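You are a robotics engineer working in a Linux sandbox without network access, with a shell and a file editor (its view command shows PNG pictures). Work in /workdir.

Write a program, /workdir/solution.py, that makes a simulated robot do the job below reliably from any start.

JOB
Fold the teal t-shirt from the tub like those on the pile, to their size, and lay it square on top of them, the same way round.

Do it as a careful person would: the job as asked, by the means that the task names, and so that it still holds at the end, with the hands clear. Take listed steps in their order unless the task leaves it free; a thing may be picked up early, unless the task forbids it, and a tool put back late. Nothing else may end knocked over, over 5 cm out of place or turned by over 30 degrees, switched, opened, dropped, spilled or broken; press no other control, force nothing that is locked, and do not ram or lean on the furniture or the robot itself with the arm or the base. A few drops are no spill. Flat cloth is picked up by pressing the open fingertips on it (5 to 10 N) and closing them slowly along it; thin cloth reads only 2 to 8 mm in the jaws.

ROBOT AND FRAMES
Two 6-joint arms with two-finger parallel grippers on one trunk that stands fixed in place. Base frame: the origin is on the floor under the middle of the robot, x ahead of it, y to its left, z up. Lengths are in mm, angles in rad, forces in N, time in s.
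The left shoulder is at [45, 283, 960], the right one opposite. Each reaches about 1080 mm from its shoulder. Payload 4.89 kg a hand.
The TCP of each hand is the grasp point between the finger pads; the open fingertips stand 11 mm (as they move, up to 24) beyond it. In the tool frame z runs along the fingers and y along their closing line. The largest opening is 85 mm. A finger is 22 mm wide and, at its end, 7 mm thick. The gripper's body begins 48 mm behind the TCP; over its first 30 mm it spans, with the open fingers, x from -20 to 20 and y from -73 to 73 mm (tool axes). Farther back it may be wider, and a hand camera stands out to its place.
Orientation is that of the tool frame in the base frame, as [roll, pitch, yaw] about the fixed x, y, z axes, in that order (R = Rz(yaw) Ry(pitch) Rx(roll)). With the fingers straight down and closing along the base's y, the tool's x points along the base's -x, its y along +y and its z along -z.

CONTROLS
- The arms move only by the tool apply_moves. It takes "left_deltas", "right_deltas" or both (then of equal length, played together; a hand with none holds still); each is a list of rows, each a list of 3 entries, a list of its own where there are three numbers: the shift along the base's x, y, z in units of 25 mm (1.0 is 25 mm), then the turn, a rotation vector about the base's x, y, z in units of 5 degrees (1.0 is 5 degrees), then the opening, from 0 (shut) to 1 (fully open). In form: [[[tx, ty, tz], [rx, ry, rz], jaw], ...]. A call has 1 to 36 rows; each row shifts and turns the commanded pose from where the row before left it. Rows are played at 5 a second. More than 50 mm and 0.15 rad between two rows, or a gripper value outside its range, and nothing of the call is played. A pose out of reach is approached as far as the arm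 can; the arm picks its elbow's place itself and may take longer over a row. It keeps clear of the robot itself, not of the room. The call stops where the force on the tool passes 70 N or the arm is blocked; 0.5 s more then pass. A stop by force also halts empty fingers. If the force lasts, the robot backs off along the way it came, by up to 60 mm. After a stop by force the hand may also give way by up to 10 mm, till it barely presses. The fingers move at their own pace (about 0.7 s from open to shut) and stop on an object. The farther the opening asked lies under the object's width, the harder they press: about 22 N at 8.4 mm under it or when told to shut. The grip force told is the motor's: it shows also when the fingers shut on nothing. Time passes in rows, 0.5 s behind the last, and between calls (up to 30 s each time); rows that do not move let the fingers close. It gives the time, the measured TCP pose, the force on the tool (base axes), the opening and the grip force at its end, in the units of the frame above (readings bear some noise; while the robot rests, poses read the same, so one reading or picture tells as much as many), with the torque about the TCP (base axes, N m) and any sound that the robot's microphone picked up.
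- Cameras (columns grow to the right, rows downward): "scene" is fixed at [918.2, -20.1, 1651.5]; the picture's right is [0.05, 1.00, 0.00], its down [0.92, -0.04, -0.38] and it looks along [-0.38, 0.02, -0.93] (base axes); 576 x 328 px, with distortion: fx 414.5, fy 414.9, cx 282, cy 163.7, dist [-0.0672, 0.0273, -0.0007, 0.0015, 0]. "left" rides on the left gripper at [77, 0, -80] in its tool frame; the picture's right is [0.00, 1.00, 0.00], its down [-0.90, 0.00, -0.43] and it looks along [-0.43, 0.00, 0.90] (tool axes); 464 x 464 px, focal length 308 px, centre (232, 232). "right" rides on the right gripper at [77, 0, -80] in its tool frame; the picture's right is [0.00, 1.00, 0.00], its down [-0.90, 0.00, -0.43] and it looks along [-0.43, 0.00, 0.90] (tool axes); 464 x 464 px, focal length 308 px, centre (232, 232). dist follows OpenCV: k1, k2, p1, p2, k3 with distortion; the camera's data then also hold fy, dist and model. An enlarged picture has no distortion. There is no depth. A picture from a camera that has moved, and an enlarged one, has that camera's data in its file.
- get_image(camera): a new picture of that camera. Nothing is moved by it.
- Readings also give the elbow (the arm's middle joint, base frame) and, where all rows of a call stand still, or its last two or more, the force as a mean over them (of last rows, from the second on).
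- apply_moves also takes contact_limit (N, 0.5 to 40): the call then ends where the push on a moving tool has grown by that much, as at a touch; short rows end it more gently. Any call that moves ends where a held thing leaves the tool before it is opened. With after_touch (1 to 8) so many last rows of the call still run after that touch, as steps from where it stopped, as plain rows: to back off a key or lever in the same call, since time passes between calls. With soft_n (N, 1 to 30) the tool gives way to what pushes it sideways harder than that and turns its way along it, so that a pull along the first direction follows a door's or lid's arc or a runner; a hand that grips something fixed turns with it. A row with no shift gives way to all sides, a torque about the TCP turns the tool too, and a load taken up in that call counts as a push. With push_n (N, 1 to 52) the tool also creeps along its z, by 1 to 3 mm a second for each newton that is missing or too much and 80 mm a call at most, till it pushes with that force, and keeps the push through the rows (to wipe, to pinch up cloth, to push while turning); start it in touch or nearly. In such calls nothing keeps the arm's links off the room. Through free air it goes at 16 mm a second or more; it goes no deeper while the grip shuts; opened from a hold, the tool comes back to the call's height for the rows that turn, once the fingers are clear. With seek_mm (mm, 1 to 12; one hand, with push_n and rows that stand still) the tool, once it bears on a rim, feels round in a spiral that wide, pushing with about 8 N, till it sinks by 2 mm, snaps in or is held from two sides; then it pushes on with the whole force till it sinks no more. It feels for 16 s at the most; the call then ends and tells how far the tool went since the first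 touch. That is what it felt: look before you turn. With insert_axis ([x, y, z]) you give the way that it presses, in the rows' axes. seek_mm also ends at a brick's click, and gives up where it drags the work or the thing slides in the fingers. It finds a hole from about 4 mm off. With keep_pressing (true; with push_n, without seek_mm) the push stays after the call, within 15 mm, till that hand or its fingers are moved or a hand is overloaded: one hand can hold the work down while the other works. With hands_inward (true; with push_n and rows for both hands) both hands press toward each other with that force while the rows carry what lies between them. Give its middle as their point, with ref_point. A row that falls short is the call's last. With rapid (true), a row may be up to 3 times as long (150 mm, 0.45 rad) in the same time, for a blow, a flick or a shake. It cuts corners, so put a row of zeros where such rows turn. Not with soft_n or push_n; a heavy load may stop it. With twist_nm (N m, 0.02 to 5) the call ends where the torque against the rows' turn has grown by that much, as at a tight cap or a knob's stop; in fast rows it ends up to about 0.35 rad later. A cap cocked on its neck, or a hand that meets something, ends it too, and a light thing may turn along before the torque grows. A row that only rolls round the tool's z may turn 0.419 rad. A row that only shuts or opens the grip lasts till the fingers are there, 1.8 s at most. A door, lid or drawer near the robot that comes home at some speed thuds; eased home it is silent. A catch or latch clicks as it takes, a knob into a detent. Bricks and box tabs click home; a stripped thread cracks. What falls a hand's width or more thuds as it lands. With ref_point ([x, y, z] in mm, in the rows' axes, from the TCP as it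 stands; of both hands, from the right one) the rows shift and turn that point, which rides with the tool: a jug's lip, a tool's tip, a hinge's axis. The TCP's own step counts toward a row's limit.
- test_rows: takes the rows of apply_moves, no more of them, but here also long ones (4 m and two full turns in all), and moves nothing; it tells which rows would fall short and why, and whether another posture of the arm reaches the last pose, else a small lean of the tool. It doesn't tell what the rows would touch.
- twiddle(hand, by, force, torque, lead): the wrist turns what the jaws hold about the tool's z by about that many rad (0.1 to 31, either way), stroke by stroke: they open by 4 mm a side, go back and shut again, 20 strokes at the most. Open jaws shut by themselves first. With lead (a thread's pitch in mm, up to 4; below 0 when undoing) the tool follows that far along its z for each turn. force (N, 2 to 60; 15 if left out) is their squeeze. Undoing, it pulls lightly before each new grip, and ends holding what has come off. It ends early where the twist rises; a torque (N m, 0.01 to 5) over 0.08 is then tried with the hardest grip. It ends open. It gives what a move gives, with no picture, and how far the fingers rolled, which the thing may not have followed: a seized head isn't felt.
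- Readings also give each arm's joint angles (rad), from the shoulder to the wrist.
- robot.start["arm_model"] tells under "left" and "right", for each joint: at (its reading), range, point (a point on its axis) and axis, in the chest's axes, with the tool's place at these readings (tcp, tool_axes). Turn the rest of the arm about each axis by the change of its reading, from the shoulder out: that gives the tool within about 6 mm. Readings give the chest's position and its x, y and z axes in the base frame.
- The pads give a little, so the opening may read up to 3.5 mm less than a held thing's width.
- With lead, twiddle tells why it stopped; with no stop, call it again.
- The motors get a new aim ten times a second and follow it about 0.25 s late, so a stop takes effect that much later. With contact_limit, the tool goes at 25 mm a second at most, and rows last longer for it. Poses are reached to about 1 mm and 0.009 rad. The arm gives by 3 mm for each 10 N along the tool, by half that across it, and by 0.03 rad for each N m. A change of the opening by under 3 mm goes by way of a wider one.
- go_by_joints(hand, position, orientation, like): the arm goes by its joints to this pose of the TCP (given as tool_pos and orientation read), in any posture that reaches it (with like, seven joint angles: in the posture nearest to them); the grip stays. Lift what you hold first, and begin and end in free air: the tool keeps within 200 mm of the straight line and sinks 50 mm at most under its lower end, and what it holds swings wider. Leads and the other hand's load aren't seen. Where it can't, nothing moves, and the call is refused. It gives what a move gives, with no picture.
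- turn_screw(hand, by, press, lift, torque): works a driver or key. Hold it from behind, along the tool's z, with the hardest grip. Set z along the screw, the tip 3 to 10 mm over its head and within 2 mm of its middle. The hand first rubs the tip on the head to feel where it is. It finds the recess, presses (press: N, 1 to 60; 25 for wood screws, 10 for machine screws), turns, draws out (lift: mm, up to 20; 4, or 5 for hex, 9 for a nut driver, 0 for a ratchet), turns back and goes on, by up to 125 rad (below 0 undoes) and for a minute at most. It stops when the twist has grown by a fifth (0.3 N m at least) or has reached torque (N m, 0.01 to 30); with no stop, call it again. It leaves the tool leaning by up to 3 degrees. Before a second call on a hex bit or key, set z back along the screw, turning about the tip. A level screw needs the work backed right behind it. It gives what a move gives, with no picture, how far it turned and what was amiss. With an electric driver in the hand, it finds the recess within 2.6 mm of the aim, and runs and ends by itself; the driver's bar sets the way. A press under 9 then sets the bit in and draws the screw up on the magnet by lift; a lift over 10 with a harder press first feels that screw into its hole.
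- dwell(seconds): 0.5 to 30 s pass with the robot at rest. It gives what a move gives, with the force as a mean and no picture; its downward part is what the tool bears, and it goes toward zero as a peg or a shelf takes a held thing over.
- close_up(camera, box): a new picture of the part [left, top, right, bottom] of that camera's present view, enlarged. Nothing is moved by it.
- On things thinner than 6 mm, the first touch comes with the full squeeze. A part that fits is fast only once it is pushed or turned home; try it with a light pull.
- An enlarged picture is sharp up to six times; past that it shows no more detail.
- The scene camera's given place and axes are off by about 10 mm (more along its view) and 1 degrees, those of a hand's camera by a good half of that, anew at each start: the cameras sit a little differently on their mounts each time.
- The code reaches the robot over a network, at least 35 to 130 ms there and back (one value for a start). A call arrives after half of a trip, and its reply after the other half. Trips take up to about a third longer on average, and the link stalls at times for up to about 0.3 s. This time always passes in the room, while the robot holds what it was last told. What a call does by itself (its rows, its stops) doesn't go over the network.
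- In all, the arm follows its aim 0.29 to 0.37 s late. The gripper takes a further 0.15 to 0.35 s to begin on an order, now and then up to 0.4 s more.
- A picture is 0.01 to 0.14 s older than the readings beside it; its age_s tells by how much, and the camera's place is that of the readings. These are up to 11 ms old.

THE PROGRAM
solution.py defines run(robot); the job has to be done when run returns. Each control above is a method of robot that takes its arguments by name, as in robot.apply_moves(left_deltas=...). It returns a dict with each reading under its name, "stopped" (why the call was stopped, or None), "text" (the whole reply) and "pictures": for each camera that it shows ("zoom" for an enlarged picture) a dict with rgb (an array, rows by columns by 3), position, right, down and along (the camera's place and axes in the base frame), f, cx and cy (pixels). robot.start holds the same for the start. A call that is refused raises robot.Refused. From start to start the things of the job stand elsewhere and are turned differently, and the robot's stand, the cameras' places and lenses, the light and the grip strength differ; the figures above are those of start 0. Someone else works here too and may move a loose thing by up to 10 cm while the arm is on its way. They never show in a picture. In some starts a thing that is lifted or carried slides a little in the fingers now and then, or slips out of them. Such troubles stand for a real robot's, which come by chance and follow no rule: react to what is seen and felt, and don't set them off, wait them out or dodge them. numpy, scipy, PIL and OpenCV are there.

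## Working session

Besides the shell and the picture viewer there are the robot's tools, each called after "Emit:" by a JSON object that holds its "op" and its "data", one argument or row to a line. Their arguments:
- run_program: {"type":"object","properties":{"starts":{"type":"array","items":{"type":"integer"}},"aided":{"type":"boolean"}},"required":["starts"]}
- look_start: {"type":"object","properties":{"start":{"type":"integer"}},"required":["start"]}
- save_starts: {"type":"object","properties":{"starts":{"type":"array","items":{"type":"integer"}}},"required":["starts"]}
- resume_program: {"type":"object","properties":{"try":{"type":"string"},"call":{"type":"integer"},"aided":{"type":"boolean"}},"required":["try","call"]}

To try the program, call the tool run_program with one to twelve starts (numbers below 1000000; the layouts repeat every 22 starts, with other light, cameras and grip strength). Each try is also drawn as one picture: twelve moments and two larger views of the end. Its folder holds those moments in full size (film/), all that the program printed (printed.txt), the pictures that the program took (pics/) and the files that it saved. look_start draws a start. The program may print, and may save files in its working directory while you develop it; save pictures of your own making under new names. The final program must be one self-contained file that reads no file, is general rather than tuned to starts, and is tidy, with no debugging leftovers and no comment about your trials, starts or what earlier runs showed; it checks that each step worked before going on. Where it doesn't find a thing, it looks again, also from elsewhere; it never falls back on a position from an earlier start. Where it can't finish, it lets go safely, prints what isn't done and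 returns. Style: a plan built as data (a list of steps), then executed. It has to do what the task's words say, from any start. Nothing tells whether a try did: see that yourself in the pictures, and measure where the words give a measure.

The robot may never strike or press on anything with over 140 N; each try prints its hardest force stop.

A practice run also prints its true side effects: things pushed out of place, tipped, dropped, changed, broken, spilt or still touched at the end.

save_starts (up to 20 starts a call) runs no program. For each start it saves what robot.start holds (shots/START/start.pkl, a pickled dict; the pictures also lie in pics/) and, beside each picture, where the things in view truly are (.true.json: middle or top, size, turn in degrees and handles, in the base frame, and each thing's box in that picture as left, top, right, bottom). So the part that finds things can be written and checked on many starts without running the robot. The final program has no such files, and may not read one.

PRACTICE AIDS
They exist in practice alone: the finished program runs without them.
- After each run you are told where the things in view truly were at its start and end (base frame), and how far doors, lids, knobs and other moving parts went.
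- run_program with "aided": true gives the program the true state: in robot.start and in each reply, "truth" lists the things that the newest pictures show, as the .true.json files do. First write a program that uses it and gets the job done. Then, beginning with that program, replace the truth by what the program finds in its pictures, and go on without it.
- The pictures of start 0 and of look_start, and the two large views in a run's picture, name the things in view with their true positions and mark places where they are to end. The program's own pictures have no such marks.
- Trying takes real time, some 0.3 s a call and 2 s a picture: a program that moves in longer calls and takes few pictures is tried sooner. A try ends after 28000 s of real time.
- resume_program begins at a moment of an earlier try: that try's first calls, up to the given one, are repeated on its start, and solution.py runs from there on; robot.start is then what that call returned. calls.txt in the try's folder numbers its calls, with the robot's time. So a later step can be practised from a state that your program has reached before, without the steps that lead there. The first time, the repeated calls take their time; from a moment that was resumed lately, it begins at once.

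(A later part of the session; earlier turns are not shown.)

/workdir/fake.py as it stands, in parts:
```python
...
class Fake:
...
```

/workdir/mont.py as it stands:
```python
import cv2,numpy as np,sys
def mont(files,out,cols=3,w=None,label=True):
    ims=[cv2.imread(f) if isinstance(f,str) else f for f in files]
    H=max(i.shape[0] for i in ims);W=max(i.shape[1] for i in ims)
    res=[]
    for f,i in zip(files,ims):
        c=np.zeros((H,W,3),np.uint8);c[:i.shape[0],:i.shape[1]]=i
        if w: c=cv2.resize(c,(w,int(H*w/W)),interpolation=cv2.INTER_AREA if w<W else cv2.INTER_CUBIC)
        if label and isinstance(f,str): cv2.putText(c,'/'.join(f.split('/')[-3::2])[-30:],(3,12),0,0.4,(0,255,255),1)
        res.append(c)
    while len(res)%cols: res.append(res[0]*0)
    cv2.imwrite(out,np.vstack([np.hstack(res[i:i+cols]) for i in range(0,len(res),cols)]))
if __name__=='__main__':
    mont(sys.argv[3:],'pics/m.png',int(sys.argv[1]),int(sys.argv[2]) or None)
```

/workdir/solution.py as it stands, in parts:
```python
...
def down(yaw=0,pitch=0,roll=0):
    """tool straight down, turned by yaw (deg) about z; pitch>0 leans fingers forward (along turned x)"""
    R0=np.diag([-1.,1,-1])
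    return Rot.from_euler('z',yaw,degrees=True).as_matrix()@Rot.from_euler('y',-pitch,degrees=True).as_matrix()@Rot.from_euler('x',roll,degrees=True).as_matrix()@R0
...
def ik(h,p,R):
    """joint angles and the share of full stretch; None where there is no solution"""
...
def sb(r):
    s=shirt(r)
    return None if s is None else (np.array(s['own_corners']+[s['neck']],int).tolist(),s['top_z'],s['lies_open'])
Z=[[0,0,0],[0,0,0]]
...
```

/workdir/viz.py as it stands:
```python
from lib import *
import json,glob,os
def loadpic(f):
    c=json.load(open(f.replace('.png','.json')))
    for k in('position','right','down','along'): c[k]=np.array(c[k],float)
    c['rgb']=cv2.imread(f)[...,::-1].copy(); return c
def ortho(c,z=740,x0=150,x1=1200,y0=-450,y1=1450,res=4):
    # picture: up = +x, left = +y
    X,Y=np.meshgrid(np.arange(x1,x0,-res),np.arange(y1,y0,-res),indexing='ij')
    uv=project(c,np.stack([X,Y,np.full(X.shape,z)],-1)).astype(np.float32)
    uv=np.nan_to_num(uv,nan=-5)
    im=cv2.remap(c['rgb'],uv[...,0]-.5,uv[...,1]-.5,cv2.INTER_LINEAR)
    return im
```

```bash
mkdir -p /workdir/src && cd /workdir && cat > src/a_arms.py <<'E'
"""Unfold a crumpled t-shirt, fold it like those on the pile and lay it on top of them."""
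import cv2
import numpy as np
from scipy import ndimage
from scipy.optimize import least_squares
from scipy.spatial.transform import Rotation

LEFT, RIGHT = "left", "right"
ARM_FOOT = {LEFT: np.array([60.0, 420.0, 960.0]), RIGHT: np.array([60.0, -420.0, 960.0])}
UPPER_ARM, FOREARM, WRIST_STEP, ARM_SIDESTEP, TOOL_LENGTH = 425.0, 392.0, 100.0, 134.0, 242.0
SHUT_TIPS = 24.0            # how far the shut fingertips stand beyond the TCP
BRISK, CARRY, GENTLE = 95.0, 48.0, 25.0     # mm a row
STILL = [[0, 0, 0], [0, 0, 0]]


class Trouble(Exception):
    """A step did not work."""


def unit(v):
    v = np.asarray(v, float)
    return v / np.linalg.norm(v)


def heading(degrees):
    return np.array([np.cos(np.radians(degrees)), np.sin(np.radians(degrees))])


def bearing(v):
    return float(np.degrees(np.arctan2(v[1], v[0])))


def left_of(v):
    return np.array([-v[1], v[0]])


def nearest_turn(angle, to, period=360.0):
    return to + (angle - to + period / 2) % period - period / 2


# ---------------------------------------------------------------- arms
# A pose is [x, y, z, yaw, lean_x, lean_y]: the fingers point down, are turned by yaw and
# then lean by so many degrees toward x and y. The hand's camera sits behind the yaw's heading.

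def pose(xy, z, yaw, lean=(0.0, 0.0)):
    return np.array([xy[0], xy[1], z, yaw, lean[0], lean[1]], float)


def tool_turn(p):
    lean = Rotation.from_rotvec([p[5], -p[4], 0], degrees=True)
    return lean * Rotation.from_euler("z", p[3], degrees=True) * Rotation.from_euler("y", np.pi)


def outward(hand, xy):
    return unit(np.asarray(xy[:2]) - ARM_FOOT[hand][:2])


def stretch(hand, p):
    """The share of its full length to which the arm must stretch for this pose."""
    fingers = tool_turn(p).apply([0, 0, 1])
    wrist = p[:3] - TOOL_LENGTH * fingers - ARM_FOOT[hand]
    radius = np.hypot(*wrist[:2])
    if radius < 1.2 * ARM_SIDESTEP:
        return 0.0
    sidestep = np.degrees(np.arcsin(ARM_SIDESTEP / radius)) * (1 if hand == LEFT else -1)
    plane = heading(bearing(wrist) + sidestep)
    pitch = np.arctan2(fingers[:2] @ plane, -fingers[2])
    out = wrist[:2] @ plane - WRIST_STEP * np.cos(pitch)
    up = wrist[2] - WRIST_STEP * np.sin(pitch)
    return np.hypot(max(out, 0), up) / (UPPER_ARM + FOREARM)


def in_reach(hand, p):
    return 0.2 < stretch(hand, p) < 0.975


def leant_into_reach(hand, p):
    """The pose with as much lean added as the arm needs to get there."""
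    way = outward(hand, p) * (1 if stretch(hand, p) > 0.5 else -1)
    p = p.copy()
    while not in_reach(hand, p) and np.hypot(*p[4:]) < 75:
        p[4:] += way
    return p


def wrist_yaw(hand, xy, yaw, period=360.0):
    """Of the equal yaws, the one nearest the middle of the wrist's range."""
    return nearest_turn(yaw, bearing(outward(hand, xy)) + (12 if hand == LEFT else -12), period)


class Arms:
    """Moves the hands along paths of poses and keeps the newest readings."""

    def __init__(self, robot):
        self.robot = robot
        self.now = robot.start
        self.jaw = {h: min(1.0, self.now[h + "_width"] / 85.0) for h in (LEFT, RIGHT)}

    def at(self, hand):
        xyz = np.array(self.now[hand + "_tool_pos"], float)
        turn = Rotation.from_euler("xyz", self.now[hand + "_orientation"])
        fingers = turn.apply([0, 0, 1])
        lean = fingers[:2] / max(1e-9, np.hypot(*fingers[:2])) * np.degrees(np.arccos(min(1, -fingers[2])))
        rest = (tool_turn(pose(xyz, 0, 0, lean)).inv() * turn).as_rotvec(degrees=True)
        return pose(xyz, xyz[2], wrist_yaw(hand, xyz, -rest[2]), lean)

    def width(self, hand):
        return self.now[hand + "_width"]

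    def play(self, rows, **options):
        for first in range(0, len(next(iter(rows.values()))), 36):
            part = {h: r[first:first + 36] for h, r in rows.items()}
            self.now = self.robot.apply_moves(**{h + "_deltas": r for h, r in part.items()}, **options)
            self.jaw.update({h: r[-1][2] for h, r in part.items()})
            if self.now["stopped"]:
                break
        return self.now["stopped"]

    def move(self, paths, pace=CARRY, jaw=None, first=0, rest=0, **options):
        """Takes each hand through its poses, all in step, easing in and out.
        jaw sets openings, and the first rows stand still for that."""
        jaw = {**self.jaw, **(jaw or {})}
        count = max(len(p) for p in paths.values())
        ways = {h: np.array([self.at(h)] + [leant_into_reach(h, q) for q in p + p[-1:] * (count - len(p))])
                for h, p in paths.items()}
        per_row = np.array([pace] * 3 + [7.5 * max(1.0, pace / CARRY)] * 3)
        cost = np.full(count, 1e-3)
        for way in ways.values():
            legs = np.diff(way, axis=0) / per_row
            cost = np.maximum(cost, np.linalg.norm(legs.reshape(count, 2, 3), axis=2).max(axis=1))
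        marks = np.r_[0, np.cumsum(cost)]
        n = int(marks[-1]) + 2
        while (speed := np.minimum(np.arange(1, n + 1) / 2, np.arange(n, 0, -1) ** 1.5 / 5).clip(0, 1)).sum() < marks[-1]:
            n += 1
        times = np.r_[0, np.cumsum(speed)] / speed.sum() * marks[-1]
        rows = {}
        for hand, way in ways.items():
            steps = np.stack([np.interp(times, marks, column) for column in way.T], axis=1)
            turns = [tool_turn(p) for p in steps]
            wait = [STILL + [float(jaw[hand])]]
            rows[hand] = wait * first + [
                [((steps[i + 1, :3] - steps[i, :3]) / 25).tolist(),
                 ((turns[i + 1] * turns[i].inv()).as_rotvec(degrees=True) / 5).tolist(),
                 float(jaw[hand])] for i in range(n)] + wait * rest
        if pace > CARRY:
            options["rapid"] = True
        return self.play(rows, **options)

    def set_jaws(self, jaw):
        return self.play({h: [STILL + [float(j)]] * 2 for h, j in jaw.items()})
E
cat > src/dev.py <<'E'

# ---------------------------------------------------------------- development only
import time, pickle, traceback
T0=time.time()
def log(*a):
    with open('log.txt','a') as f: print(*a,file=f)
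class Spy:
    def __init__(s,robot):
        s.r=robot; s.start=robot.start; s.Refused=robot.Refused; s.n=0; s.truth=robot.start.get('truth')
    def shirt(s):
        for t in s.truth or []:
            if 'shirt' in t['name']: return t
    def tub(s):
        for t in s.truth or []:
            if 'tub' in t['name']: return t
    def sb(s):
        t=s.shirt()
        return '' if t is None else str((np.array(t['own_corners']+[t['neck']],int).tolist(),int(t['top_z']),t['lies_open'])).replace(' ','')
    def apply_moves(s,**kw):
        r=s.r.apply_moves(**kw); s.n+=1; s.truth=r.get('truth') or s.truth
        hs=[h for h in('left','right') if h+'_deltas' in kw]
        extra=[l[:150] for l in r['text'].split('\n')[1:] if ': [' not in l and '_width' not in l and 'grasp_f' not in l and not l.startswith('t: ')]
        log(f"#{s.n} t={r['t']} real={time.time()-T0:.0f} n={len(kw[hs[0]+'_deltas'])}",*[k for k in kw if 'deltas' not in k and k!='rapid'],*[f"{h[0]}={np.round(r[h+'_tool_pos']).astype(int).tolist()} F={np.round(r[h+'_force']).astype(int).tolist()} w={r[h+'_width']}".replace(', ',',') for h in hs],(r['stopped'] or '')[:60],*extra,s.sb())
        return r
    def get_image(s,camera):
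        r=s.r.get_image(camera=camera); s.n+=1; s.truth=r.get('truth') or s.truth; log(f'#{s.n} pic {camera}'); return r
    def close_up(s,camera,box):
        r=s.r.close_up(camera=camera,box=box); s.n+=1; s.truth=r.get('truth') or s.truth; log(f'#{s.n} zoom {camera}'); return r
E
cat > src/x_survey.py <<'E'

def look_pose(hand, xy, z, height, yaw):
    for lean in range(-8, 50, 2):
        p = pose(xy, z, yaw, heading(yaw) * min(lean, 0) + outward(hand, xy) * max(lean, 0))
        turn = tool_turn(p)
        ray = turn.apply([-0.2, 0, 0.98])
        p[:3] += ray * height / ray[2] - turn.apply([77, 0, -80])
        if in_reach(hand, p):
            break
    return p
def backproj(c,uv,z):
    uv=np.asarray(uv,float); x=(uv[...,0]-c['cx'])/c['f']; y=(uv[...,1]-c['cy'])/c['f']
    d=x[...,None]*c['right']+y[...,None]*c['down']+c['along']
    return c['position']+d*((z-c['position'][2])/d[...,2])[...,None]
def run(robot):
    robot=Spy(robot); a=Arms(robot)
    def pic(): return robot.get_image(camera='left')['pictures']['left']
    r=a.at(RIGHT); a.move({RIGHT:[pose((420,min(r[1],-330)),1120,0)],LEFT:[pose(a.at(LEFT),1200,0)]},BRISK,jaw={LEFT:1,RIGHT:1})
    red=[]
    for xy,yaw in (((620,0),-90),((620,650),-90),((560,400),0),((620,300),90),((620,1000),90)):
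        a.move({LEFT:[look_pose(LEFT,xy,740,660,yaw)]},BRISK); c=pic()
        f=c['rgb'].astype(float); m=(f[...,0]>1.9*f[...,1])&(f[...,0]>50)&(f[...,2]>.6*f[...,1])
        if m.sum()>500: v,u=np.nonzero(m); red.append((m.sum(),np.median(backproj(c,np.c_[u,v],790),0)))
    pile=max(red,key=lambda r:r[0])[1][:2]; log('pile',pile)
    for yaw in (120,30,-60):
        a.move({LEFT:[look_pose(LEFT,pile,790,380,yaw)]},BRISK); pic()
    if robot.start['left_tool_pos'][0]%2<.6:
        p=pose(pile,860,30); a.move({LEFT:[p]},BRISK,jaw={LEFT:.5}); p[2]=830; a.move({LEFT:[p]})
        p[2]=760; a.move({LEFT:[p]},10,contact_limit=3); pic()
        a.play({LEFT:[STILL+[j] for j in(.5,.5,.4,.3,.2,.1,0,0)]},push_n=6); pic()
        p=a.at(LEFT); p[2]+=30; a.move({LEFT:[p]}); pic()
        a.move({LEFT:[look_pose(LEFT,pile,790,380,30)]},BRISK,jaw={LEFT:1},first=1); pic()
    c=robot.shirt()['centre']
    for yaw in(0,-70):
        a.move({LEFT:[look_pose(LEFT,c[:2],760,400,yaw)]},BRISK); pic()
E
cat > mk.sh <<'E'
#!/bin/bash
cd /workdir/src; cat "$@" > ../solution.py
E
./mk.sh a_arms.py dev.py x_survey.py
cat > dry.py <<'E'
import sys,os,importlib.util,numpy as np
from fake import Fake
sp=importlib.util.spec_from_file_location('s','solution.py'); S=importlib.util.module_from_spec(sp); sp.loader.exec_module(S)
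if os.path.exists('log.txt'): os.remove('log.txt')
for k in map(int,sys.argv[1:]): S.run(Fake(k))
E
python3 - <<'E'
import sys; sys.path.insert(0,'/workdir'); import os; os.chdir('/workdir')
import solution as S, lib, numpy as np
rng=np.random.default_rng(0)
for h in('left','right'):
  for i in range(4):
    p=S.pose(rng.uniform([400,-200],[800,500]),rng.uniform(760,1300),rng.uniform(-90,90),rng.uniform(-30,30,2))
    R=S.tool_turn(p).as_matrix(); r=lib.ik(h,p[:3],R)
    class F: start={h+'_tool_pos':p[:3],h+'_orientation':S.tool_turn(p).as_euler('xyz'),'left_width':80,'right_width':80}
    print(h,round(S.stretch(h,p),3),round(r[1],3),(S.Arms(F).at(h)-p).round(2),r[0][6].round(2),np.radians(p[3]-S.wrist_yaw(h,p,0,1e-9)).round(2))
print(np.allclose(S.tool_turn(S.pose((0,0),0,30,S.heading(30)*20)).as_matrix(),lib.down(30,20)))
for xy,yaw in (((620,0),-90),((620,650),-90),((560,400),0),((620,300),90),((620,1000),90)):
    p=S.look_pose('left',xy,740,660,yaw); print(p.round(),lib.ik('left',p[:3],S.tool_turn(p).as_matrix()))
E
```

```text
left 0.772 0.772 [ 0.  0.  0. -0.  0. -0.] -0.91 -1.1
left 0.583 0.583 [ 0.  0.  0.  0.  0. -0.] 1.14 1.34
left 1.026 1.026 [ 0.  0.  0.  0. -0. -0.] -0.42 -0.51
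left 0.535 0.535 [0. 0. 0. 0. 0. 0.] -0.72 -0.78
right 0.989 0.989 [0. 0. 0. 0. 0. 0.] -1.0 1.03
right 0.873 0.873 [ 0.  0.  0. -0.  0. -0.] -0.13 0.23
right 1.311 1.311 [ 0.  0.  0.  0.  0. -0.] 1.37 -1.24
right 0.874 0.874 [ 0.  0.  0.  0.  0. -0.] -0.84 0.77
True
[ 6.040e+02  7.100e+01  1.322e+03 -9.000e+01  2.000e+00 -1.000e+00] (array([ 0.35861973,  0.50236136,  0.        ,  0.44872321,  0.98458532,
        1.56098789, -1.21201229]), np.float64(0.9749777541902318))
[ 620.  626. 1310.  -90.   -0.    8.] (array([-0.52873566,  0.28545396,  0.        ,  0.82304698,  1.17927723,
        1.69125583, -2.10380177]), np.float64(0.9166548833385689))
[ 584.  400. 1310.    0.   -8.   -0.] (array([-0.20651685,  0.23829071,  0.        ,  0.82549031,  0.92708438,
        1.59933793, -0.2045629 ]), np.float64(0.9161663995470892))
[ 620.  324. 1310.   90.   -0.   -8.] (array([-0.12992114,  0.23268788,  0.        ,  0.86682082,  1.08130282,
        1.43235435,  1.43961291]), np.float64(0.9076972854247457))
[ 547.  861. 1331.   90.    7.    7.] (array([-0.95084462,  0.39887346,  0.        ,  0.63549222,  1.20703092,
        1.54520374,  0.62216681]), np.float64(0.9500258220947593))
```

Emit:
{"op": "run_program", "data": {
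  "starts": [0,1,3,5,7,8,9,12,13,19,20,21],
  "aided": true
}}

```text
start 0: the program ran to its end; ended at 27 s after 21 calls; force stops 0; side effects: none; picture: runs/010_start0/film.png
truly, at the start (base frame, mm): teal t-shirt middle [806.0, 35.0, 777.0], its own corners (two of the hem, then the upper outer ends) [[820.0, -47.0, 742.0], [780.0, 31.0, 741.0], [896.0, 85.0, 741.0], [750.0, -40.0, 742.0]], the middle of its top edge [847.0, 134.0, 742.0], 16% lying open; washing tub middle [479.0, 142.0, 775.0], turned 24.0 degrees
truly, at the end (base frame, mm): teal t-shirt middle [806.0, 35.0, 777.0], its own corners (two of the hem, then the upper outer ends) [[820.0, -47.0, 742.0], [780.0, 31.0, 741.0], [896.0, 85.0, 741.0], [750.0, -40.0, 742.0]], the middle of its top edge [847.0, 134.0, 742.0], 16% lying open

start 1: the program ran to its end; ended at 28 s after 21 calls; force stops 0; side effects: none; picture: runs/010_start1/film.png
truly, at the start (base frame, mm): teal t-shirt middle [772.0, 19.0, 777.0], its own corners (two of the hem, then the upper outer ends) [[745.0, -59.0, 742.0], [747.0, 28.0, 741.0], [875.0, 20.0, 741.0], [687.0, -21.0, 742.0]], the middle of its top edge [855.0, 87.0, 742.0], 16% lying open; washing tub middle [442.0, 89.0, 775.0], turned 10.0 degrees
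truly, at the end (base frame, mm): teal t-shirt middle [772.0, 19.0, 777.0], its own corners (two of the hem, then the upper outer ends) [[745.0, -59.0, 742.0], [747.0, 28.0, 741.0], [875.0, 20.0, 741.0], [687.0, -21.0, 742.0]], the middle of its top edge [855.0, 87.0, 742.0], 16% lying open

start 3: the program ran to its end; ended at 40 s after 31 calls; force stops 0; side effects: none; picture: runs/010_start3/film.png
truly, at the start (base frame, mm): teal t-shirt middle [660.0, -15.0, 777.0], its own corners (two of the hem, then the upper outer ends) [[635.0, -94.0, 741.0], [635.0, -6.0, 741.0], [763.0, -12.0, 741.0], [575.0, -56.0, 742.0]], the middle of its top edge [741.0, 54.0, 742.0], 16% lying open; washing tub middle [415.0, 16.0, 775.0], turned 7.0 degrees
truly, at the end (base frame, mm): teal t-shirt middle [660.0, -15.0, 777.0], its own corners (two of the hem, then the upper outer ends) [[635.0, -94.0, 741.0], [635.0, -6.0, 741.0], [763.0, -12.0, 741.0], [575.0, -56.0, 742.0]], the middle of its top edge [741.0, 54.0, 742.0], 16% lying open; washing tub middle [415.0, 16.0, 775.0], turned 7.0 degrees

start 5: the program ran to its end; ended at 26 s after 21 calls; force stops 0; side effects: none; picture: runs/010_start5/film.png
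truly, at the start (base frame, mm): teal t-shirt middle [775.0, 190.0, 777.0], its own corners (two of the hem, then the upper outer ends) [[735.0, 118.0, 742.0], [753.0, 204.0, 741.0], [877.0, 173.0, 741.0], [684.0, 167.0, 742.0]], the middle of its top edge [869.0, 242.0, 742.0], 16% lying open; washing tub middle [487.0, 320.0, 775.0], turned 17.0 degrees
truly, at the end (base frame, mm): teal t-shirt middle [775.0, 190.0, 777.0], its own corners (two of the hem, then the upper outer ends) [[735.0, 118.0, 742.0], [753.0, 204.0, 741.0], [877.0, 173.0, 741.0], [684.0, 167.0, 742.0]], the middle of its top edge [869.0, 242.0, 742.0], 16% lying open

start 7: the program ran to its end; ended at 26 s after 21 calls; force stops 0; side effects: none; picture: runs/010_start7/film.png
truly, at the start (base frame, mm): teal t-shirt middle [866.0, 281.0, 777.0], its own corners (two of the hem, then the upper outer ends) [[836.0, 204.0, 742.0], [842.0, 291.0, 741.0], [969.0, 276.0, 741.0], [779.0, 246.0, 742.0]], the middle of its top edge [952.0, 344.0, 742.0], 16% lying open; washing tub middle [527.0, 326.0, 775.0], turned -27.0 degrees
truly, at the end (base frame, mm): teal t-shirt middle [866.0, 281.0, 777.0], its own corners (two of the hem, then the upper outer ends) [[836.0, 204.0, 742.0], [842.0, 291.0, 741.0], [969.0, 276.0, 741.0], [779.0, 246.0, 742.0]], the middle of its top edge [952.0, 344.0, 742.0], 16% lying open

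start 8: the program ran to its end; ended at 28 s after 21 calls; force stops 0; side effects: none; picture: runs/010_start8/film.png
truly, at the start (base frame, mm): teal t-shirt middle [702.0, 300.0, 777.0], its own corners (two of the hem, then the upper outer ends) [[685.0, 219.0, 742.0], [677.0, 307.0, 741.0], [805.0, 313.0, 741.0], [622.0, 252.0, 742.0]], the middle of its top edge [777.0, 376.0, 743.0], 16% lying open; washing tub middle [412.0, 339.0, 775.0], turned -22.0 degrees
truly, at the end (base frame, mm): teal t-shirt middle [702.0, 300.0, 777.0], its own corners (two of the hem, then the upper outer ends) [[685.0, 219.0, 742.0], [677.0, 307.0, 741.0], [805.0, 313.0, 741.0], [622.0, 252.0, 742.0]], the middle of its top edge [777.0, 376.0, 743.0], 16% lying open; washing tub middle [412.0, 339.0, 775.0], turned -22.0 degrees

start 9: the program ran to its end; ended at 27 s after 21 calls; force stops 0; side effects: none; picture: runs/010_start9/film.png
truly, at the start (base frame, mm): teal t-shirt middle [869.0, 190.0, 777.0], its own corners (two of the hem, then the upper outer ends) [[890.0, 110.0, 741.0], [843.0, 184.0, 741.0], [954.0, 248.0, 741.0], [819.0, 110.0, 742.0]], the middle of its top edge [901.0, 292.0, 742.0], 16% lying open; washing tub middle [590.0, 314.0, 775.0], turned 17.0 degrees
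truly, at the end (base frame, mm): teal t-shirt middle [869.0, 190.0, 777.0], its own corners (two of the hem, then the upper outer ends) [[890.0, 110.0, 741.0], [843.0, 184.0, 741.0], [954.0, 248.0, 741.0], [819.0, 110.0, 742.0]], the middle of its top edge [901.0, 292.0, 742.0], 16% lying open; washing tub middle [590.0, 314.0, 775.0], turned 17.0 degrees

start 12: the program ran to its end; ended at 28 s after 21 calls; force stops 0; side effects: none; picture: runs/010_start12/film.png
truly, at the start (base frame, mm): teal t-shirt middle [703.0, 311.0, 777.0], its own corners (two of the hem, then the upper outer ends) [[693.0, 228.0, 741.0], [677.0, 314.0, 741.0], [803.0, 333.0, 741.0], [628.0, 254.0, 742.0]], the middle of its top edge [770.0, 394.0, 742.0], 16% lying open; washing tub middle [486.0, 401.0, 775.0], turned 0.0 degrees
truly, at the end (base frame, mm): teal t-shirt middle [703.0, 311.0, 777.0], its own corners (two of the hem, then the upper outer ends) [[693.0, 228.0, 741.0], [677.0, 314.0, 741.0], [803.0, 333.0, 741.0], [628.0, 254.0, 742.0]], the middle of its top edge [770.0, 394.0, 742.0], 16% lying open; washing tub middle [486.0, 401.0, 775.0], turned 0.0 degrees

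start 13: the program ran to its end; ended at 38 s after 31 calls; force stops 0; side effects: none; picture: runs/010_start13/film.png
truly, at the start (base frame, mm): teal t-shirt middle [796.0, 66.0, 777.0], its own corners (two of the hem, then the upper outer ends) [[783.0, -16.0, 741.0], [770.0, 71.0, 741.0], [897.0, 84.0, 741.0], [719.0, 13.0, 742.0]], the middle of its top edge [866.0, 146.0, 742.0], 16% lying open; washing tub middle [574.0, 138.0, 775.0], turned 30.0 degrees
truly, at the end (base frame, mm): teal t-shirt middle [796.0, 66.0, 777.0], its own corners (two of the hem, then the upper outer ends) [[783.0, -16.0, 741.0], [770.0, 71.0, 741.0], [897.0, 84.0, 741.0], [719.0, 13.0, 742.0]], the middle of its top edge [866.0, 146.0, 742.0], 16% lying open; washing tub middle [574.0, 138.0, 775.0], turned 30.0 degrees

start 19: the program ran to its end; ended at 28 s after 21 calls; force stops 0; side effects: none; picture: runs/010_start19/film.png
truly, at the start (base frame, mm): teal t-shirt middle [737.0, -187.0, 777.0], its own corners (two of the hem, then the upper outer ends) [[734.0, -270.0, 741.0], [711.0, -185.0, 741.0], [835.0, -156.0, 741.0], [667.0, -250.0, 742.0]], the middle of its top edge [796.0, -98.0, 742.0], 16% lying open; washing tub middle [375.0, -73.0, 775.0], turned -36.0 degrees
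truly, at the end (base frame, mm): teal t-shirt middle [737.0, -187.0, 777.0], its own corners (two of the hem, then the upper outer ends) [[734.0, -270.0, 741.0], [711.0, -185.0, 741.0], [835.0, -156.0, 741.0], [667.0, -250.0, 742.0]], the middle of its top edge [796.0, -98.0, 742.0], 16% lying open

start 20: the program ran to its end; ended at 27 s after 21 calls; force stops 0; side effects: none; picture: runs/010_start20/film.png
truly, at the start (base frame, mm): teal t-shirt middle [784.0, -93.0, 777.0], its own corners (two of the hem, then the upper outer ends) [[779.0, -176.0, 741.0], [757.0, -90.0, 741.0], [882.0, -64.0, 741.0], [712.0, -154.0, 742.0]], the middle of its top edge [845.0, -5.0, 742.0], 16% lying open; washing tub middle [423.0, 6.0, 775.0], turned -19.0 degrees
truly, at the end (base frame, mm): teal t-shirt middle [784.0, -93.0, 777.0], its own corners (two of the hem, then the upper outer ends) [[779.0, -176.0, 741.0], [757.0, -90.0, 741.0], [882.0, -64.0, 741.0], [712.0, -154.0, 742.0]], the middle of its top edge [845.0, -5.0, 742.0], 16% lying open

start 21: the program ran to its end; ended at 40 s after 31 calls; force stops 0; side effects: none; picture: runs/010_start21/film.png
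truly, at the start (base frame, mm): teal t-shirt middle [832.0, 106.0, 777.0], its own corners (two of the hem, then the upper outer ends) [[850.0, 25.0, 742.0], [806.0, 100.0, 741.0], [919.0, 160.0, 741.0], [780.0, 27.0, 742.0]], the middle of its top edge [867.0, 206.0, 742.0], 16% lying open; washing tub middle [575.0, 216.0, 775.0], turned -10.0 degrees
truly, at the end (base frame, mm): teal t-shirt middle [832.0, 106.0, 777.0], its own corners (two of the hem, then the upper outer ends) [[850.0, 25.0, 742.0], [806.0, 100.0, 741.0], [919.0, 160.0, 741.0], [780.0, 27.0, 742.0]], the middle of its top edge [867.0, 206.0, 742.0], 16% lying open; washing tub middle [575.0, 216.0, 775.0], turned -10.0 degrees
```

```bash
cd /workdir; cut -c1-130 runs/010_start3/log.txt | tail -22; python3 mont.py 5 340 $(ls runs/010_start3/pics/*_left.png | tail -n +2)
```

```text
#11 pic left
pile [490.02791686 794.72027009]
#12 t=15.9 real=24 n=5 l=[466,829,1077] F=[0,0,0] w=84.9  ([[635,-94,741],[635,-6,741],[763,-12,741],[575,-56,742],[741,54,742]],8
#13 pic left
#14 t=19.1 real=28 n=8 l=[527,818,1078] F=[1,0,0] w=84.9  ([[635,-94,741],[635,-6,741],[763,-12,741],[575,-56,742],[741,54,742]],8
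#15 pic left
#16 t=21.5 real=32 n=8 l=[511,758,1080] F=[0,0,1] w=84.9  ([[635,-94,741],[635,-6,741],[763,-12,741],[575,-56,742],[741,54,742]],8
#17 pic left
#18 t=23.8 real=35 n=8 l=[490,795,860] F=[0,0,1] w=42.3  ([[635,-94,741],[635,-6,741],[763,-12,741],[575,-56,742],[741,54,742]],86
#19 t=24.9 real=36 n=2 l=[490,794,830] F=[1,0,0] w=42.3  ([[635,-94,741],[635,-6,741],[763,-12,741],[575,-56,742],[741,54,742]],86
#20 t=26.9 real=40 n=9 contact_limit l=[490,795,803] F=[0,-1,0] w=42.3 stopped in row 5 (left hand): the force on the tool changed
#21 pic left
#22 t=30.7 real=50 n=8 push_n l=[490,794,801] F=[-2,-3,8] w=0.0  ([[635,-94,741],[635,-6,741],[763,-12,741],[575,-56,742],[741,54,
#23 pic left
#24 t=31.8 real=53 n=2 l=[490,795,816] F=[0,0,-1] w=0.0 stopped in row 2 (left hand): the held thing left the tool;  stopped in ro
#25 pic left
#26 t=34.8 real=56 n=6 l=[528,812,1082] F=[0,0,-1] w=85.1  ([[635,-94,741],[635,-6,741],[763,-12,741],[575,-56,742],[741,54,742]],
#27 pic left
#28 t=37.8 real=60 n=11 l=[702,-14,1070] F=[0,0,-1] w=85.1  ([[635,-94,741],[635,-6,741],[763,-12,741],[575,-56,742],[741,54,742]]
#29 pic left
#30 t=40.0 real=63 n=7 l=[672,-52,1069] F=[0,0,-1] w=85.1  ([[635,-94,741],[635,-6,741],[763,-12,741],[575,-56,742],[741,54,742]],
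#31 pic left
```

View /workdir/pics/m.png

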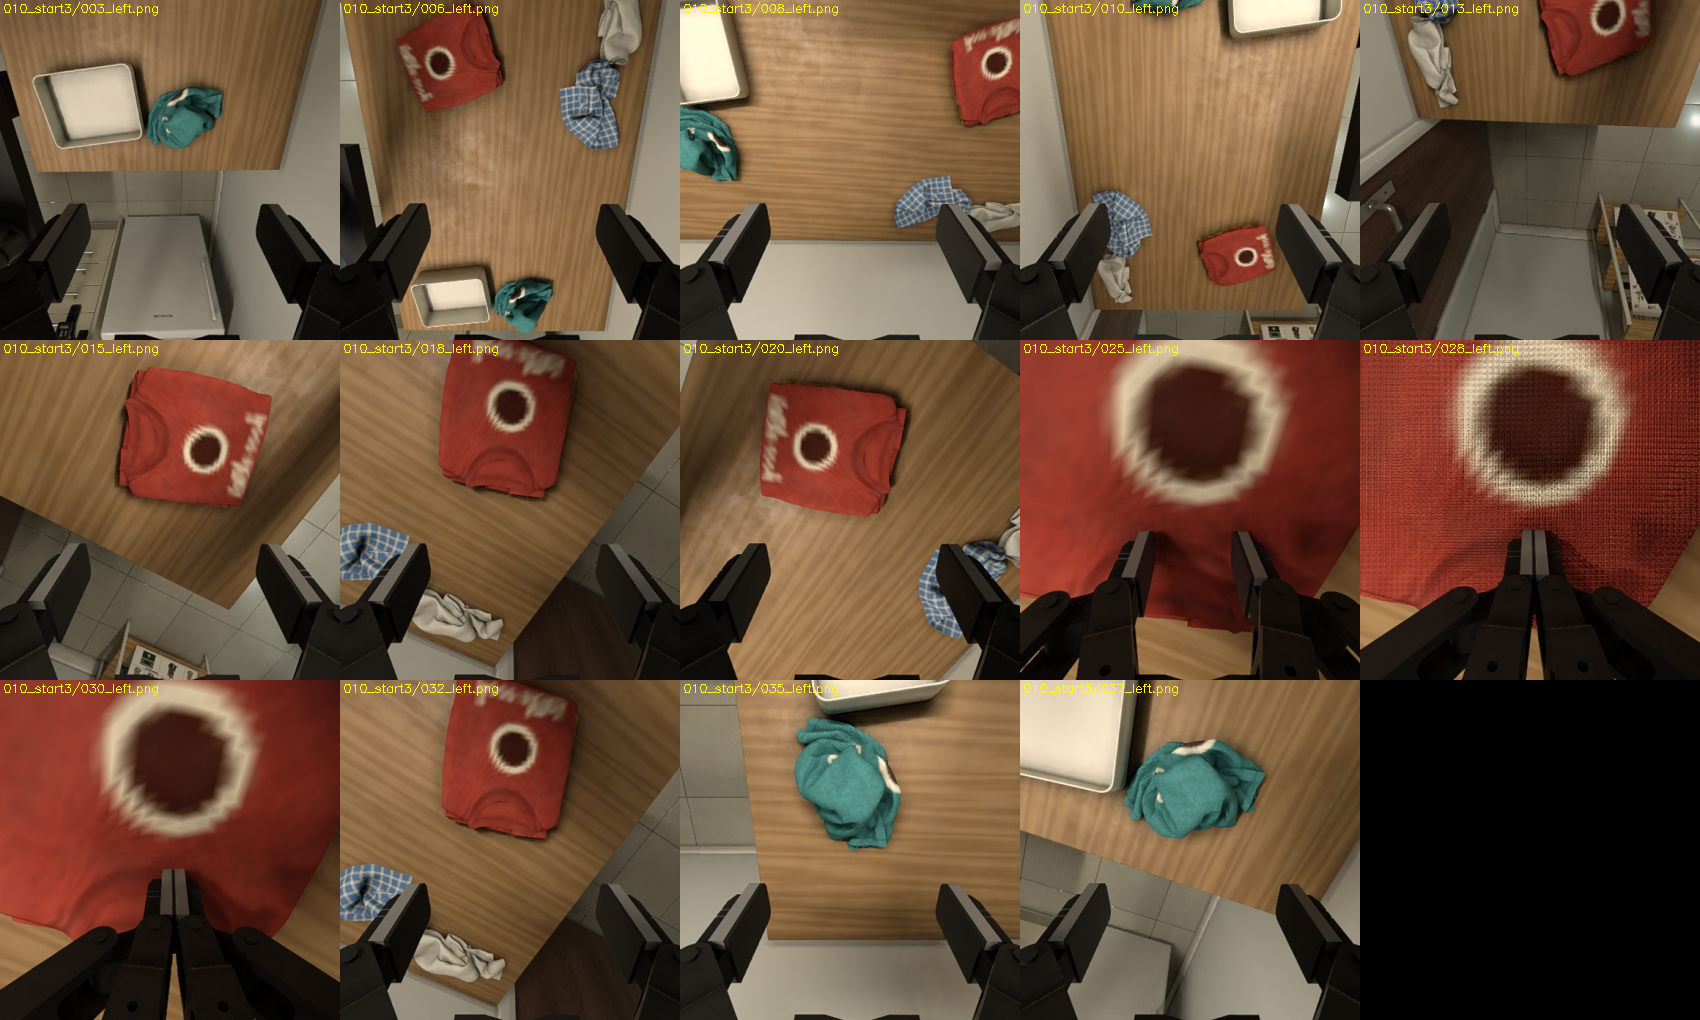

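```bash
cd /workdir; cat > t_cal.py <<'E'
from viz import loadpic
import glob,cv2,numpy as np,time,itertools
from scipy.spatial.transform import Rotation
from scipy.optimize import least_squares
def pics(k,run='010'): return [loadpic(f) for f in sorted(glob.glob(f'runs/{run}_start{k}/pics/*_left.png'))[1:]]
def axes(c): return np.stack([c['right'],c['down'],c['along']],1)
for k in (0,1,3,5,7,8,9,12,13,19,20,21):
    cs=pics(k)[:8]; t=time.process_time()
    sift=cv2.SIFT_create(1500,contrastThreshold=0.008)
    F=[]
    for c in cs:
        g=cv2.cvtColor(c['rgb'],cv2.COLOR_RGB2GRAY); m=np.ones(g.shape,np.uint8); m[270:,:130]=0; m[270:,334:]=0; m[445:]=0
        kp,d=sift.detectAndCompute(g,m); uv=np.array([p.pt for p in kp])+.25
        F.append((np.c_[(uv-232)/c['f'],np.ones(len(uv))],d))
    M=[]
    for i,j in itertools.combinations(range(len(cs)),2):
        for a,b in cv2.BFMatcher().knnMatch(F[i][1],F[j][1],k=2):
            if a.distance<.8*b.distance: M.append((i,j,*F[i][0][a.queryIdx],*F[j][0][a.trainIdx]))
    M=np.array(M); I,J=M[:,0].astype(int),M[:,1].astype(int)
    A=np.array([axes(c) for c in cs]); P=np.array([c['position'] for c in cs])
    def tri(x,s=slice(None)):
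        A2=A@Rotation.from_rotvec(x[:3],degrees=True).as_matrix(); P2=P+A@x[3:]
        a=np.einsum('nij,nj->ni',A2[I[s]],M[s,2:5]); b=np.einsum('nij,nj->ni',A2[J[s]],M[s,5:8])
        n=np.cross(a,b); d=P2[J[s]]-P2[I[s]]; nn=(n*n).sum(1)
        ta=(np.cross(d,b)*n).sum(1)/nn; tb=(np.cross(d,a)*n).sum(1)/nn
        return (d*n).sum(1)/np.sqrt(nn), (P2[I[s]]+a*ta[:,None]+P2[J[s]]+b*tb[:,None])/2
    e,X=tri(np.zeros(6)); s=(abs(e)<25)&(X[:,2]>500)&(X[:,2]<950)
    r=least_squares(lambda x:np.r_[tri(x,s)[0],x/[.6,.6,.6,5,5,5]],np.zeros(6),loss='cauchy',f_scale=1.5)
    e,X=tri(r.x); g=s&(abs(e)<1.5)
    cov=np.sqrt(np.diag(np.linalg.inv(r.jac.T@r.jac)))
    h,b=np.histogram(X[g,2],np.arange(700,860,5))
    print(k,len(M),s.sum(),g.sum(),r.x.round(2),cov.round(2),round(time.process_time()-t,1),h)
E
python3 t_cal.py
```

```text
0 3621 2037 1678 [ 0.6  -0.28 -0.12 -3.22  0.74  0.98] [0.02 0.01 0.01 0.08 0.17 0.33] 1.1 [  0   2   2  11   6  14  36 235 343 101  45  27  33  82 185 222 200  59
  20  15  15  14   2   1   0   0   0   0   1   1   0]
1 3301 1913 1623 [ 0.18  0.08 -0.15  1.68  3.76  2.82] [0.02 0.01 0.01 0.09 0.17 0.34] 1.1 [  1   2   5   3   7  19  42 281 290  85  48  32  46 107 177 236 145  39
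  11  16   8   9   3   0   2   1   0   0   0   0   0]
3 3383 1757 1442 [-0.25  0.04 -0.21 -1.76  6.13  1.57] [0.02 0.01 0.01 0.09 0.2  0.43] 1.0 [  0   1   0   1   9   7  35 151 291 141  53  37  36  74 140 189 121  68
  38  13   4   5   9   2   4   3   1   1   0   0   0]
5 3205 1678 1339 [-0.21  0.13  0.57  2.01  4.89 -2.82] [0.02 0.01 0.01 0.1  0.19 0.34] 1.1 [  3   2   1   8   6  20  53 146 303 137  60  41  58  53 106 155  87  22
  15   6  10   6   7   2   7   2   1   1   2   1   0]
7 2491 1016 813 [-0.21  0.3   0.26 -1.1   2.09 -0.45] [0.02 0.01 0.01 0.12 0.32 0.68] 1.0 [  0   1   1   5   6   8  64 228  86  17   5  11  13  56 129 123  40   4
   3   0   6   1   1   0   0   0   1   0   1   0   0]
8 2581 849 629 [-0.16  0.58 -0.23  2.31 -0.8  -1.1 ] [0.03 0.01 0.01 0.15 0.35 0.66] 0.9 [  0   0   0   1   1   4  26 118 166  39  15  14  19  37  56  69  40   4
   2   1   3   0   3   1   0   0   0   0   0   0   0]
9 2795 1199 970 [-0.34  0.25  0.44 -1.22  6.51  3.11] [0.02 0.01 0.01 0.11 0.23 0.55] 0.9 [  0   0   1   0   2   8  35 160 206  59  36  21  19  58  77 110 101  20
   7   8  10  10  11   1   1   3   0   0   1   0   0]
12 2631 1025 796 [-0.32  0.03 -0.27  3.09  0.24 -7.49] [0.02 0.01 0.01 0.14 0.3  0.56] 0.9 [  0   0   1   0   8   5  33 206 161  50   8  13  11  51 107  83  35   5
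   0   1   4   5   1   0   1   0   2   0   0   1   0]
13 3401 1898 1577 [-0.39  0.17  0.27 -0.99  3.58 -0.5 ] [0.02 0.01 0.01 0.09 0.17 0.4 ] 1.1 [  0   2   3   4   7  16  30 162 286 132  55  37  39  71 160 258 182  62
  23   6   8   8   8   3   6   2   0   1   3   0   0]
19 3465 1685 1393 [-0.04 -0.21  0.02 -7.32  1.14 -5.91] [0.02 0.01 0.01 0.12 0.32 0.71] 1.0 [  2   1   1   3   6  27  48 240 335 171  56  43  44  62 133 125  60  16
   2   2   1   1   1   0   0   0   1   2   0   0   0]
20 3375 1613 1298 [ 0.4   0.03 -0.08 -1.26 -9.54 -9.32] [0.02 0.01 0.01 0.09 0.31 0.78] 1.0 [  0   0   3   4   3  13  53 381 183  55  36  24  39 115 167 142  46  12
   2   6   5   2   0   0   0   0   0   0   0   0   1]
21 2979 1411 1189 [-0.07  0.39 -0.42  1.79  0.93 11.13] [0.02 0.01 0.01 0.1  0.19 0.44] 1.0 [  0   2   3   6  10  12  55 193 171  56  39  35  46  97 183 131  85  14
   8   3   8   7   7   1   4   4   0   0   0   0   1]
```

```bash
cd /workdir; cat > src/b_sight.py <<'E'


# ---------------------------------------------------------------- pictures

CAMERA_IN_TOOL = np.array([77.0, 0.0, -80.0])
CLEAR_RAY = np.array([-0.2, 0.0, 0.98])     # the middle of what the fingers leave free, in tool axes


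def look_pose(hand, xy, z, height, yaw):
    """A pose from which the hand's camera, so high over z, has xy in the clear part of its view."""
    for lean in range(-8, 50, 2):
        p = pose(xy, z, wrist_yaw(hand, xy, yaw), heading(yaw) * min(lean, 0) + outward(hand, xy) * max(lean, 0))
        turn = tool_turn(p)
        ray = turn.apply(CLEAR_RAY)
        p[:3] += ray * height / ray[2] - turn.apply(CAMERA_IN_TOOL)
        if in_reach(hand, p):
            break
    return p


class View:
    """A hand camera's picture. mount is the camera's small turn (degrees) and shift on its bracket."""

    def __init__(self, picture, mount):
        self.rgb = np.ascontiguousarray(picture["rgb"])
        self.f, self.middle = picture["f"], np.array([picture["cx"], picture["cy"]]) - 0.5
        self.told_axes = np.stack([picture["right"], picture["down"], picture["along"]], axis=1)
        self.told_place = np.array(picture["position"], float)
        self.mount = mount
        rows, columns = np.indices(self.rgb.shape[:2]) / len(self.rgb)
        self.clear = ((rows < 0.58) | (abs(columns - 0.5) < 0.22)) & (rows < 0.95)
        self.features = None

    def placed(self, mount):
        return (self.told_place + self.told_axes @ mount[3:],
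                self.told_axes @ Rotation.from_rotvec(mount[:3], degrees=True).as_matrix())

    def pixels(self, points):
        place, axes = self.placed(self.mount)
        local = (points - place) @ axes
        return (self.f * local[..., :2] / np.maximum(local[..., 2:], 1e-3) + self.middle).clip(-1e4, 1e4)

    def find_features(self):
        if self.features is None:
            sift = cv2.SIFT_create(1500, contrastThreshold=0.008)
            spots, looks = sift.detectAndCompute(cv2.cvtColor(self.rgb, cv2.COLOR_RGB2GRAY), self.clear.astype(np.uint8))
            pixels = np.array([s.pt for s in spots]).reshape(-1, 2) - 0.25
            self.features = np.c_[(pixels - self.middle) / self.f, np.ones(len(pixels))], looks
        return self.features


def calibrate(views, mount):
    """Fits the camera's mount so that the views' rays meet, and gives the points where they do."""
    pairs = []
    for i, one in enumerate(views):
        for j, other in enumerate(views[:i]):
            (rays_a, looks_a), (rays_b, looks_b) = one.find_features(), other.find_features()
            if len(rays_a) > 1 and len(rays_b) > 1:
                pairs += [(i, j, *rays_a[best.queryIdx], *rays_b[best.trainIdx])
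                          for best, second in cv2.BFMatcher().knnMatch(looks_a, looks_b, k=2)
                          if best.distance < 0.8 * second.distance]
    if len(pairs) < 60:
        raise Trouble("the pictures show too little in common")

    def meet(trial, pairs):
        places, axes = map(np.array, zip(*[v.placed(trial) for v in views]))
        i, j = pairs[:, :2].astype(int).T
        a, b = np.einsum("nij,nj->ni", axes[i], pairs[:, 2:5]), np.einsum("nij,nj->ni", axes[j], pairs[:, 5:])
        normal, base = np.cross(a, b), places[j] - places[i]
        size = (normal ** 2).sum(axis=1) + 1e-12
        along = (np.cross(base, b) * normal).sum(axis=1) / size
        return (base * normal).sum(axis=1) / np.sqrt(size), places[i] + a * along[:, None]

    pairs = np.array(pairs)
    miss, points = meet(np.zeros(6), pairs)
    pairs = pairs[(abs(miss) < 25) & (points[:, 2] > 400) & (points[:, 2] < 1000)]
    likely = np.array([0.6, 0.6, 0.6, 5, 5, 5])
    mount[:] = least_squares(lambda m: np.r_[meet(m, pairs)[0], m / likely], np.zeros(6), loss="cauchy", f_scale=1.5).x
    miss, points = meet(mount, pairs)
    return points[abs(miss) < 1.5]


def tint(rgb):
    """Red and blue against green, as logarithms: the same in light and shade."""
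    level = np.log(np.asarray(rgb, np.float32) + 3)
    return level[..., [0, 2]] - level[..., [1]]


class Chart:
    """A level plane seen from straight above, in cells of so many mm."""

    def __init__(self, low, high, z, cell):
        self.low, self.cell, self.z = np.array(low, float), cell, z
        self.xy = self.low + cell * np.stack(np.indices(np.ceil((np.array(high) - self.low) / cell).astype(int)), axis=-1)

    def draw(self, view):
        """The view's colours on the plane, and which cells it sees."""
        pixels = view.pixels(np.dstack([self.xy, np.full(self.xy.shape[:2], self.z)])).astype(np.float32)
        rgb = cv2.remap(cv2.GaussianBlur(view.rgb, (0, 0), 0.6), pixels, None, cv2.INTER_LINEAR)
        return rgb, cv2.remap(view.clear.astype(np.uint8), pixels, None, cv2.INTER_NEAREST) > 0

    def outline(self, mask):
        rings = cv2.findContours(mask.astype(np.uint8), cv2.RETR_EXTERNAL, cv2.CHAIN_APPROX_NONE)[0]
        return self.low + self.cell * max(rings, key=len)[:, 0, ::-1]

    def area(self, mask):
        return mask.sum() * self.cell ** 2

    def value(self, grid, points):
        cells = (np.asarray(points, float) - self.low) / self.cell
        return ndimage.map_coordinates(grid.astype(np.float32), np.moveaxis(np.atleast_2d(cells), -1, 0), order=1)


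def disc(radius):
    return cv2.getStructuringElement(cv2.MORPH_ELLIPSE, (2 * radius + 1, 2 * radius + 1))


def opened(mask, radius):
    return cv2.morphologyEx(mask.astype(np.uint8), cv2.MORPH_OPEN, disc(radius)) > 0


def closed(mask, radius):
    return cv2.morphologyEx(mask.astype(np.uint8), cv2.MORPH_CLOSE, disc(radius)) > 0


def largest(mask):
    labels, count = ndimage.label(mask)
    if not count:
        return mask
    return ndimage.binary_fill_holes(labels == 1 + np.argmax(np.bincount(labels.ravel())[1:]))
E
cat > t_map.py <<'E'
exec(open('src/a_arms.py').read()+open('src/b_sight.py').read())
from viz import loadpic
from mont import mont
import glob,pickle
def pics(k,run='010'): return [loadpic(f) for f in sorted(glob.glob(f'runs/{run}_start{k}/pics/*_left.png'))[1:]]
ims=[]
for k in (0,1,3,5,7,8,9,12,13,19,20,21):
    mount=np.zeros(6); V=[View(c,mount) for c in pics(k)[:5]]
    X=calibrate(V,mount); zs=np.arange(500,950.); 
    dens=np.exp(-((X[:,2,None]-zs)/4)**2).sum(0); z=zs[dens.argmax()]
    ch=Chart((100,-450),(1250,1500),z,4)
    D=[ch.draw(v) for v in V]
    on=X[abs(X[:,2]-z)<5]
    allt=np.concatenate([tint(r[s]) for r,s in D])
    hull=cv2.convexHull(on[:,:2].astype(np.float32))
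    mid=np.median(on[:,:2],0); near=np.linalg.norm(ch.xy-mid,axis=2)<300
    wood=np.median(np.concatenate([tint(r[s&near]) for r,s in D]),0)
    T=np.nanmedian([np.where(s[...,None],tint(r)-wood,np.nan) for r,s in D],0)
    C=np.nan_to_num(np.nanmedian([np.where(s[...,None],r,np.nan) for r,s in D],0)).astype(np.uint8)
    print(k,len(X),mount.round(1),z,mid.round(),wood.round(2),[np.median(tint(r[s&near]),0).round(2).tolist() for r,s in D if (s&near).any()])
    T=np.nan_to_num(T,nan=-2)
    ims+=[C[::-1,::-1,::-1].copy(),np.dstack([T[...,1]*200+128,np.full(T.shape[:2],128),T[...,0]*200+128]).clip(0,255).astype(np.uint8)[::-1,::-1].copy()]
mont(ims,'pics/m.png',4,400)
E
python3 -W ignore t_map.py
```

```text
0 555 [ 0.6 -0.3 -0.1 -2.3  0.8  1.3] 741.0 [638. 373.] [ 0.19 -0.32] [[0.18000000715255737, -0.3100000023841858], [0.18000000715255737, -0.30000001192092896], [0.1899999976158142, -0.3199999928474426], [0.1899999976158142, -0.3199999928474426]]
1 639 [ 0.2  0.1 -0.1  1.9  3.2  3.6] 739.0 [616. 315.] [ 0.2  -0.32] [[0.1899999976158142, -0.3100000023841858], [0.1899999976158142, -0.3199999928474426], [0.20000000298023224, -0.33000001311302185], [0.20000000298023224, -0.33000001311302185]]
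3 624 [-0.3  0.1 -0.2 -2.1  5.5  3.1] 742.0 [643. 340.] [ 0.26 -0.39] [[0.25999999046325684, -0.3799999952316284], [0.25999999046325684, -0.3799999952316284], [0.25999999046325684, -0.4000000059604645], [0.25999999046325684, -0.4000000059604645]]
5 440 [-0.2  0.2  0.6  1.7  3.9 -1.7] 740.0 [687. 567.] [ 0.19 -0.33] [[0.18000000715255737, -0.3100000023841858], [0.1899999976158142, -0.3400000035762787], [0.20000000298023224, -0.3400000035762787], [0.1899999976158142, -0.33000001311302185]]
7 270 [-0.2  0.2  0.3  0.   2.7 -0.8] 738.0 [593. 462.] [ 0.14 -0.26] [[0.10999999940395355, -0.20999999344348907], [0.12999999523162842, -0.23999999463558197], [0.14000000059604645, -0.27000001072883606], [0.15000000596046448, -0.27000001072883606], [0.14000000059604645, -0.25999999046325684]]
8 267 [-0.1  0.5 -0.3  3.4  0.2 -2.4] 742.0 [607. 476.] [ 0.15 -0.3 ] [[0.11999999731779099, -0.25], [0.14000000059604645, -0.28999999165534973], [0.15000000596046448, -0.3100000023841858], [0.1599999964237213, -0.3199999928474426], [0.15000000596046448, -0.3100000023841858]]
9 419 [-0.3  0.2  0.4 -0.8  7.6  1.6] 743.0 [473. 193.] [ 0.08 -0.19] [[0.05000000074505806, -0.17000000178813934], [0.05999999865889549, -0.20000000298023224], [0.10000000149011612, -0.20000000298023224], [0.10999999940395355, -0.1899999976158142]]
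12 321 [-0.3  0.1 -0.3  2.1  0.6 -8.6] 741.0 [591. 253.] [-0.03 -0.07] [[-0.03999999910593033, -0.05999999865889549], [-0.029999999329447746, -0.07000000029802322], [-0.029999999329447746, -0.07000000029802322], [-0.029999999329447746, -0.07000000029802322]]
13 490 [-0.4  0.2  0.3 -0.8  3.8  1. ] 740.0 [528. 310.] [ 0.17 -0.19] [[0.019999999552965164, -0.03999999910593033], [0.17000000178813934, -0.1899999976158142], [0.17000000178813934, -0.20000000298023224], [0.18000000715255737, -0.20000000298023224]]
19 829 [-0.  -0.2  0.  -8.1  1.  -5.4] 742.0 [651. 276.] [ 0.25 -0.4 ] [[0.25, -0.4000000059604645], [0.25, -0.38999998569488525], [0.25, -0.4099999964237213], [0.25, -0.4099999964237213]]
20 614 [  0.4   0.1  -0.1  -1.8 -10.   -8.1] 736.0 [555. 282.] [ 0.21 -0.37] [[0.20000000298023224, -0.3499999940395355], [0.20000000298023224, -0.36000001430511475], [0.20999999344348907, -0.3700000047683716], [0.20999999344348907, -0.3700000047683716]]
21 360 [-0.   0.4 -0.4  1.8  0.4 13.3] 736.0 [515. 381.] [ 0.09 -0.19] [[-0.05999999865889549, -0.03999999910593033], [0.09000000357627869, -0.18000000715255737], [0.10000000149011612, -0.20000000298023224], [0.10000000149011612, -0.20999999344348907]]
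```

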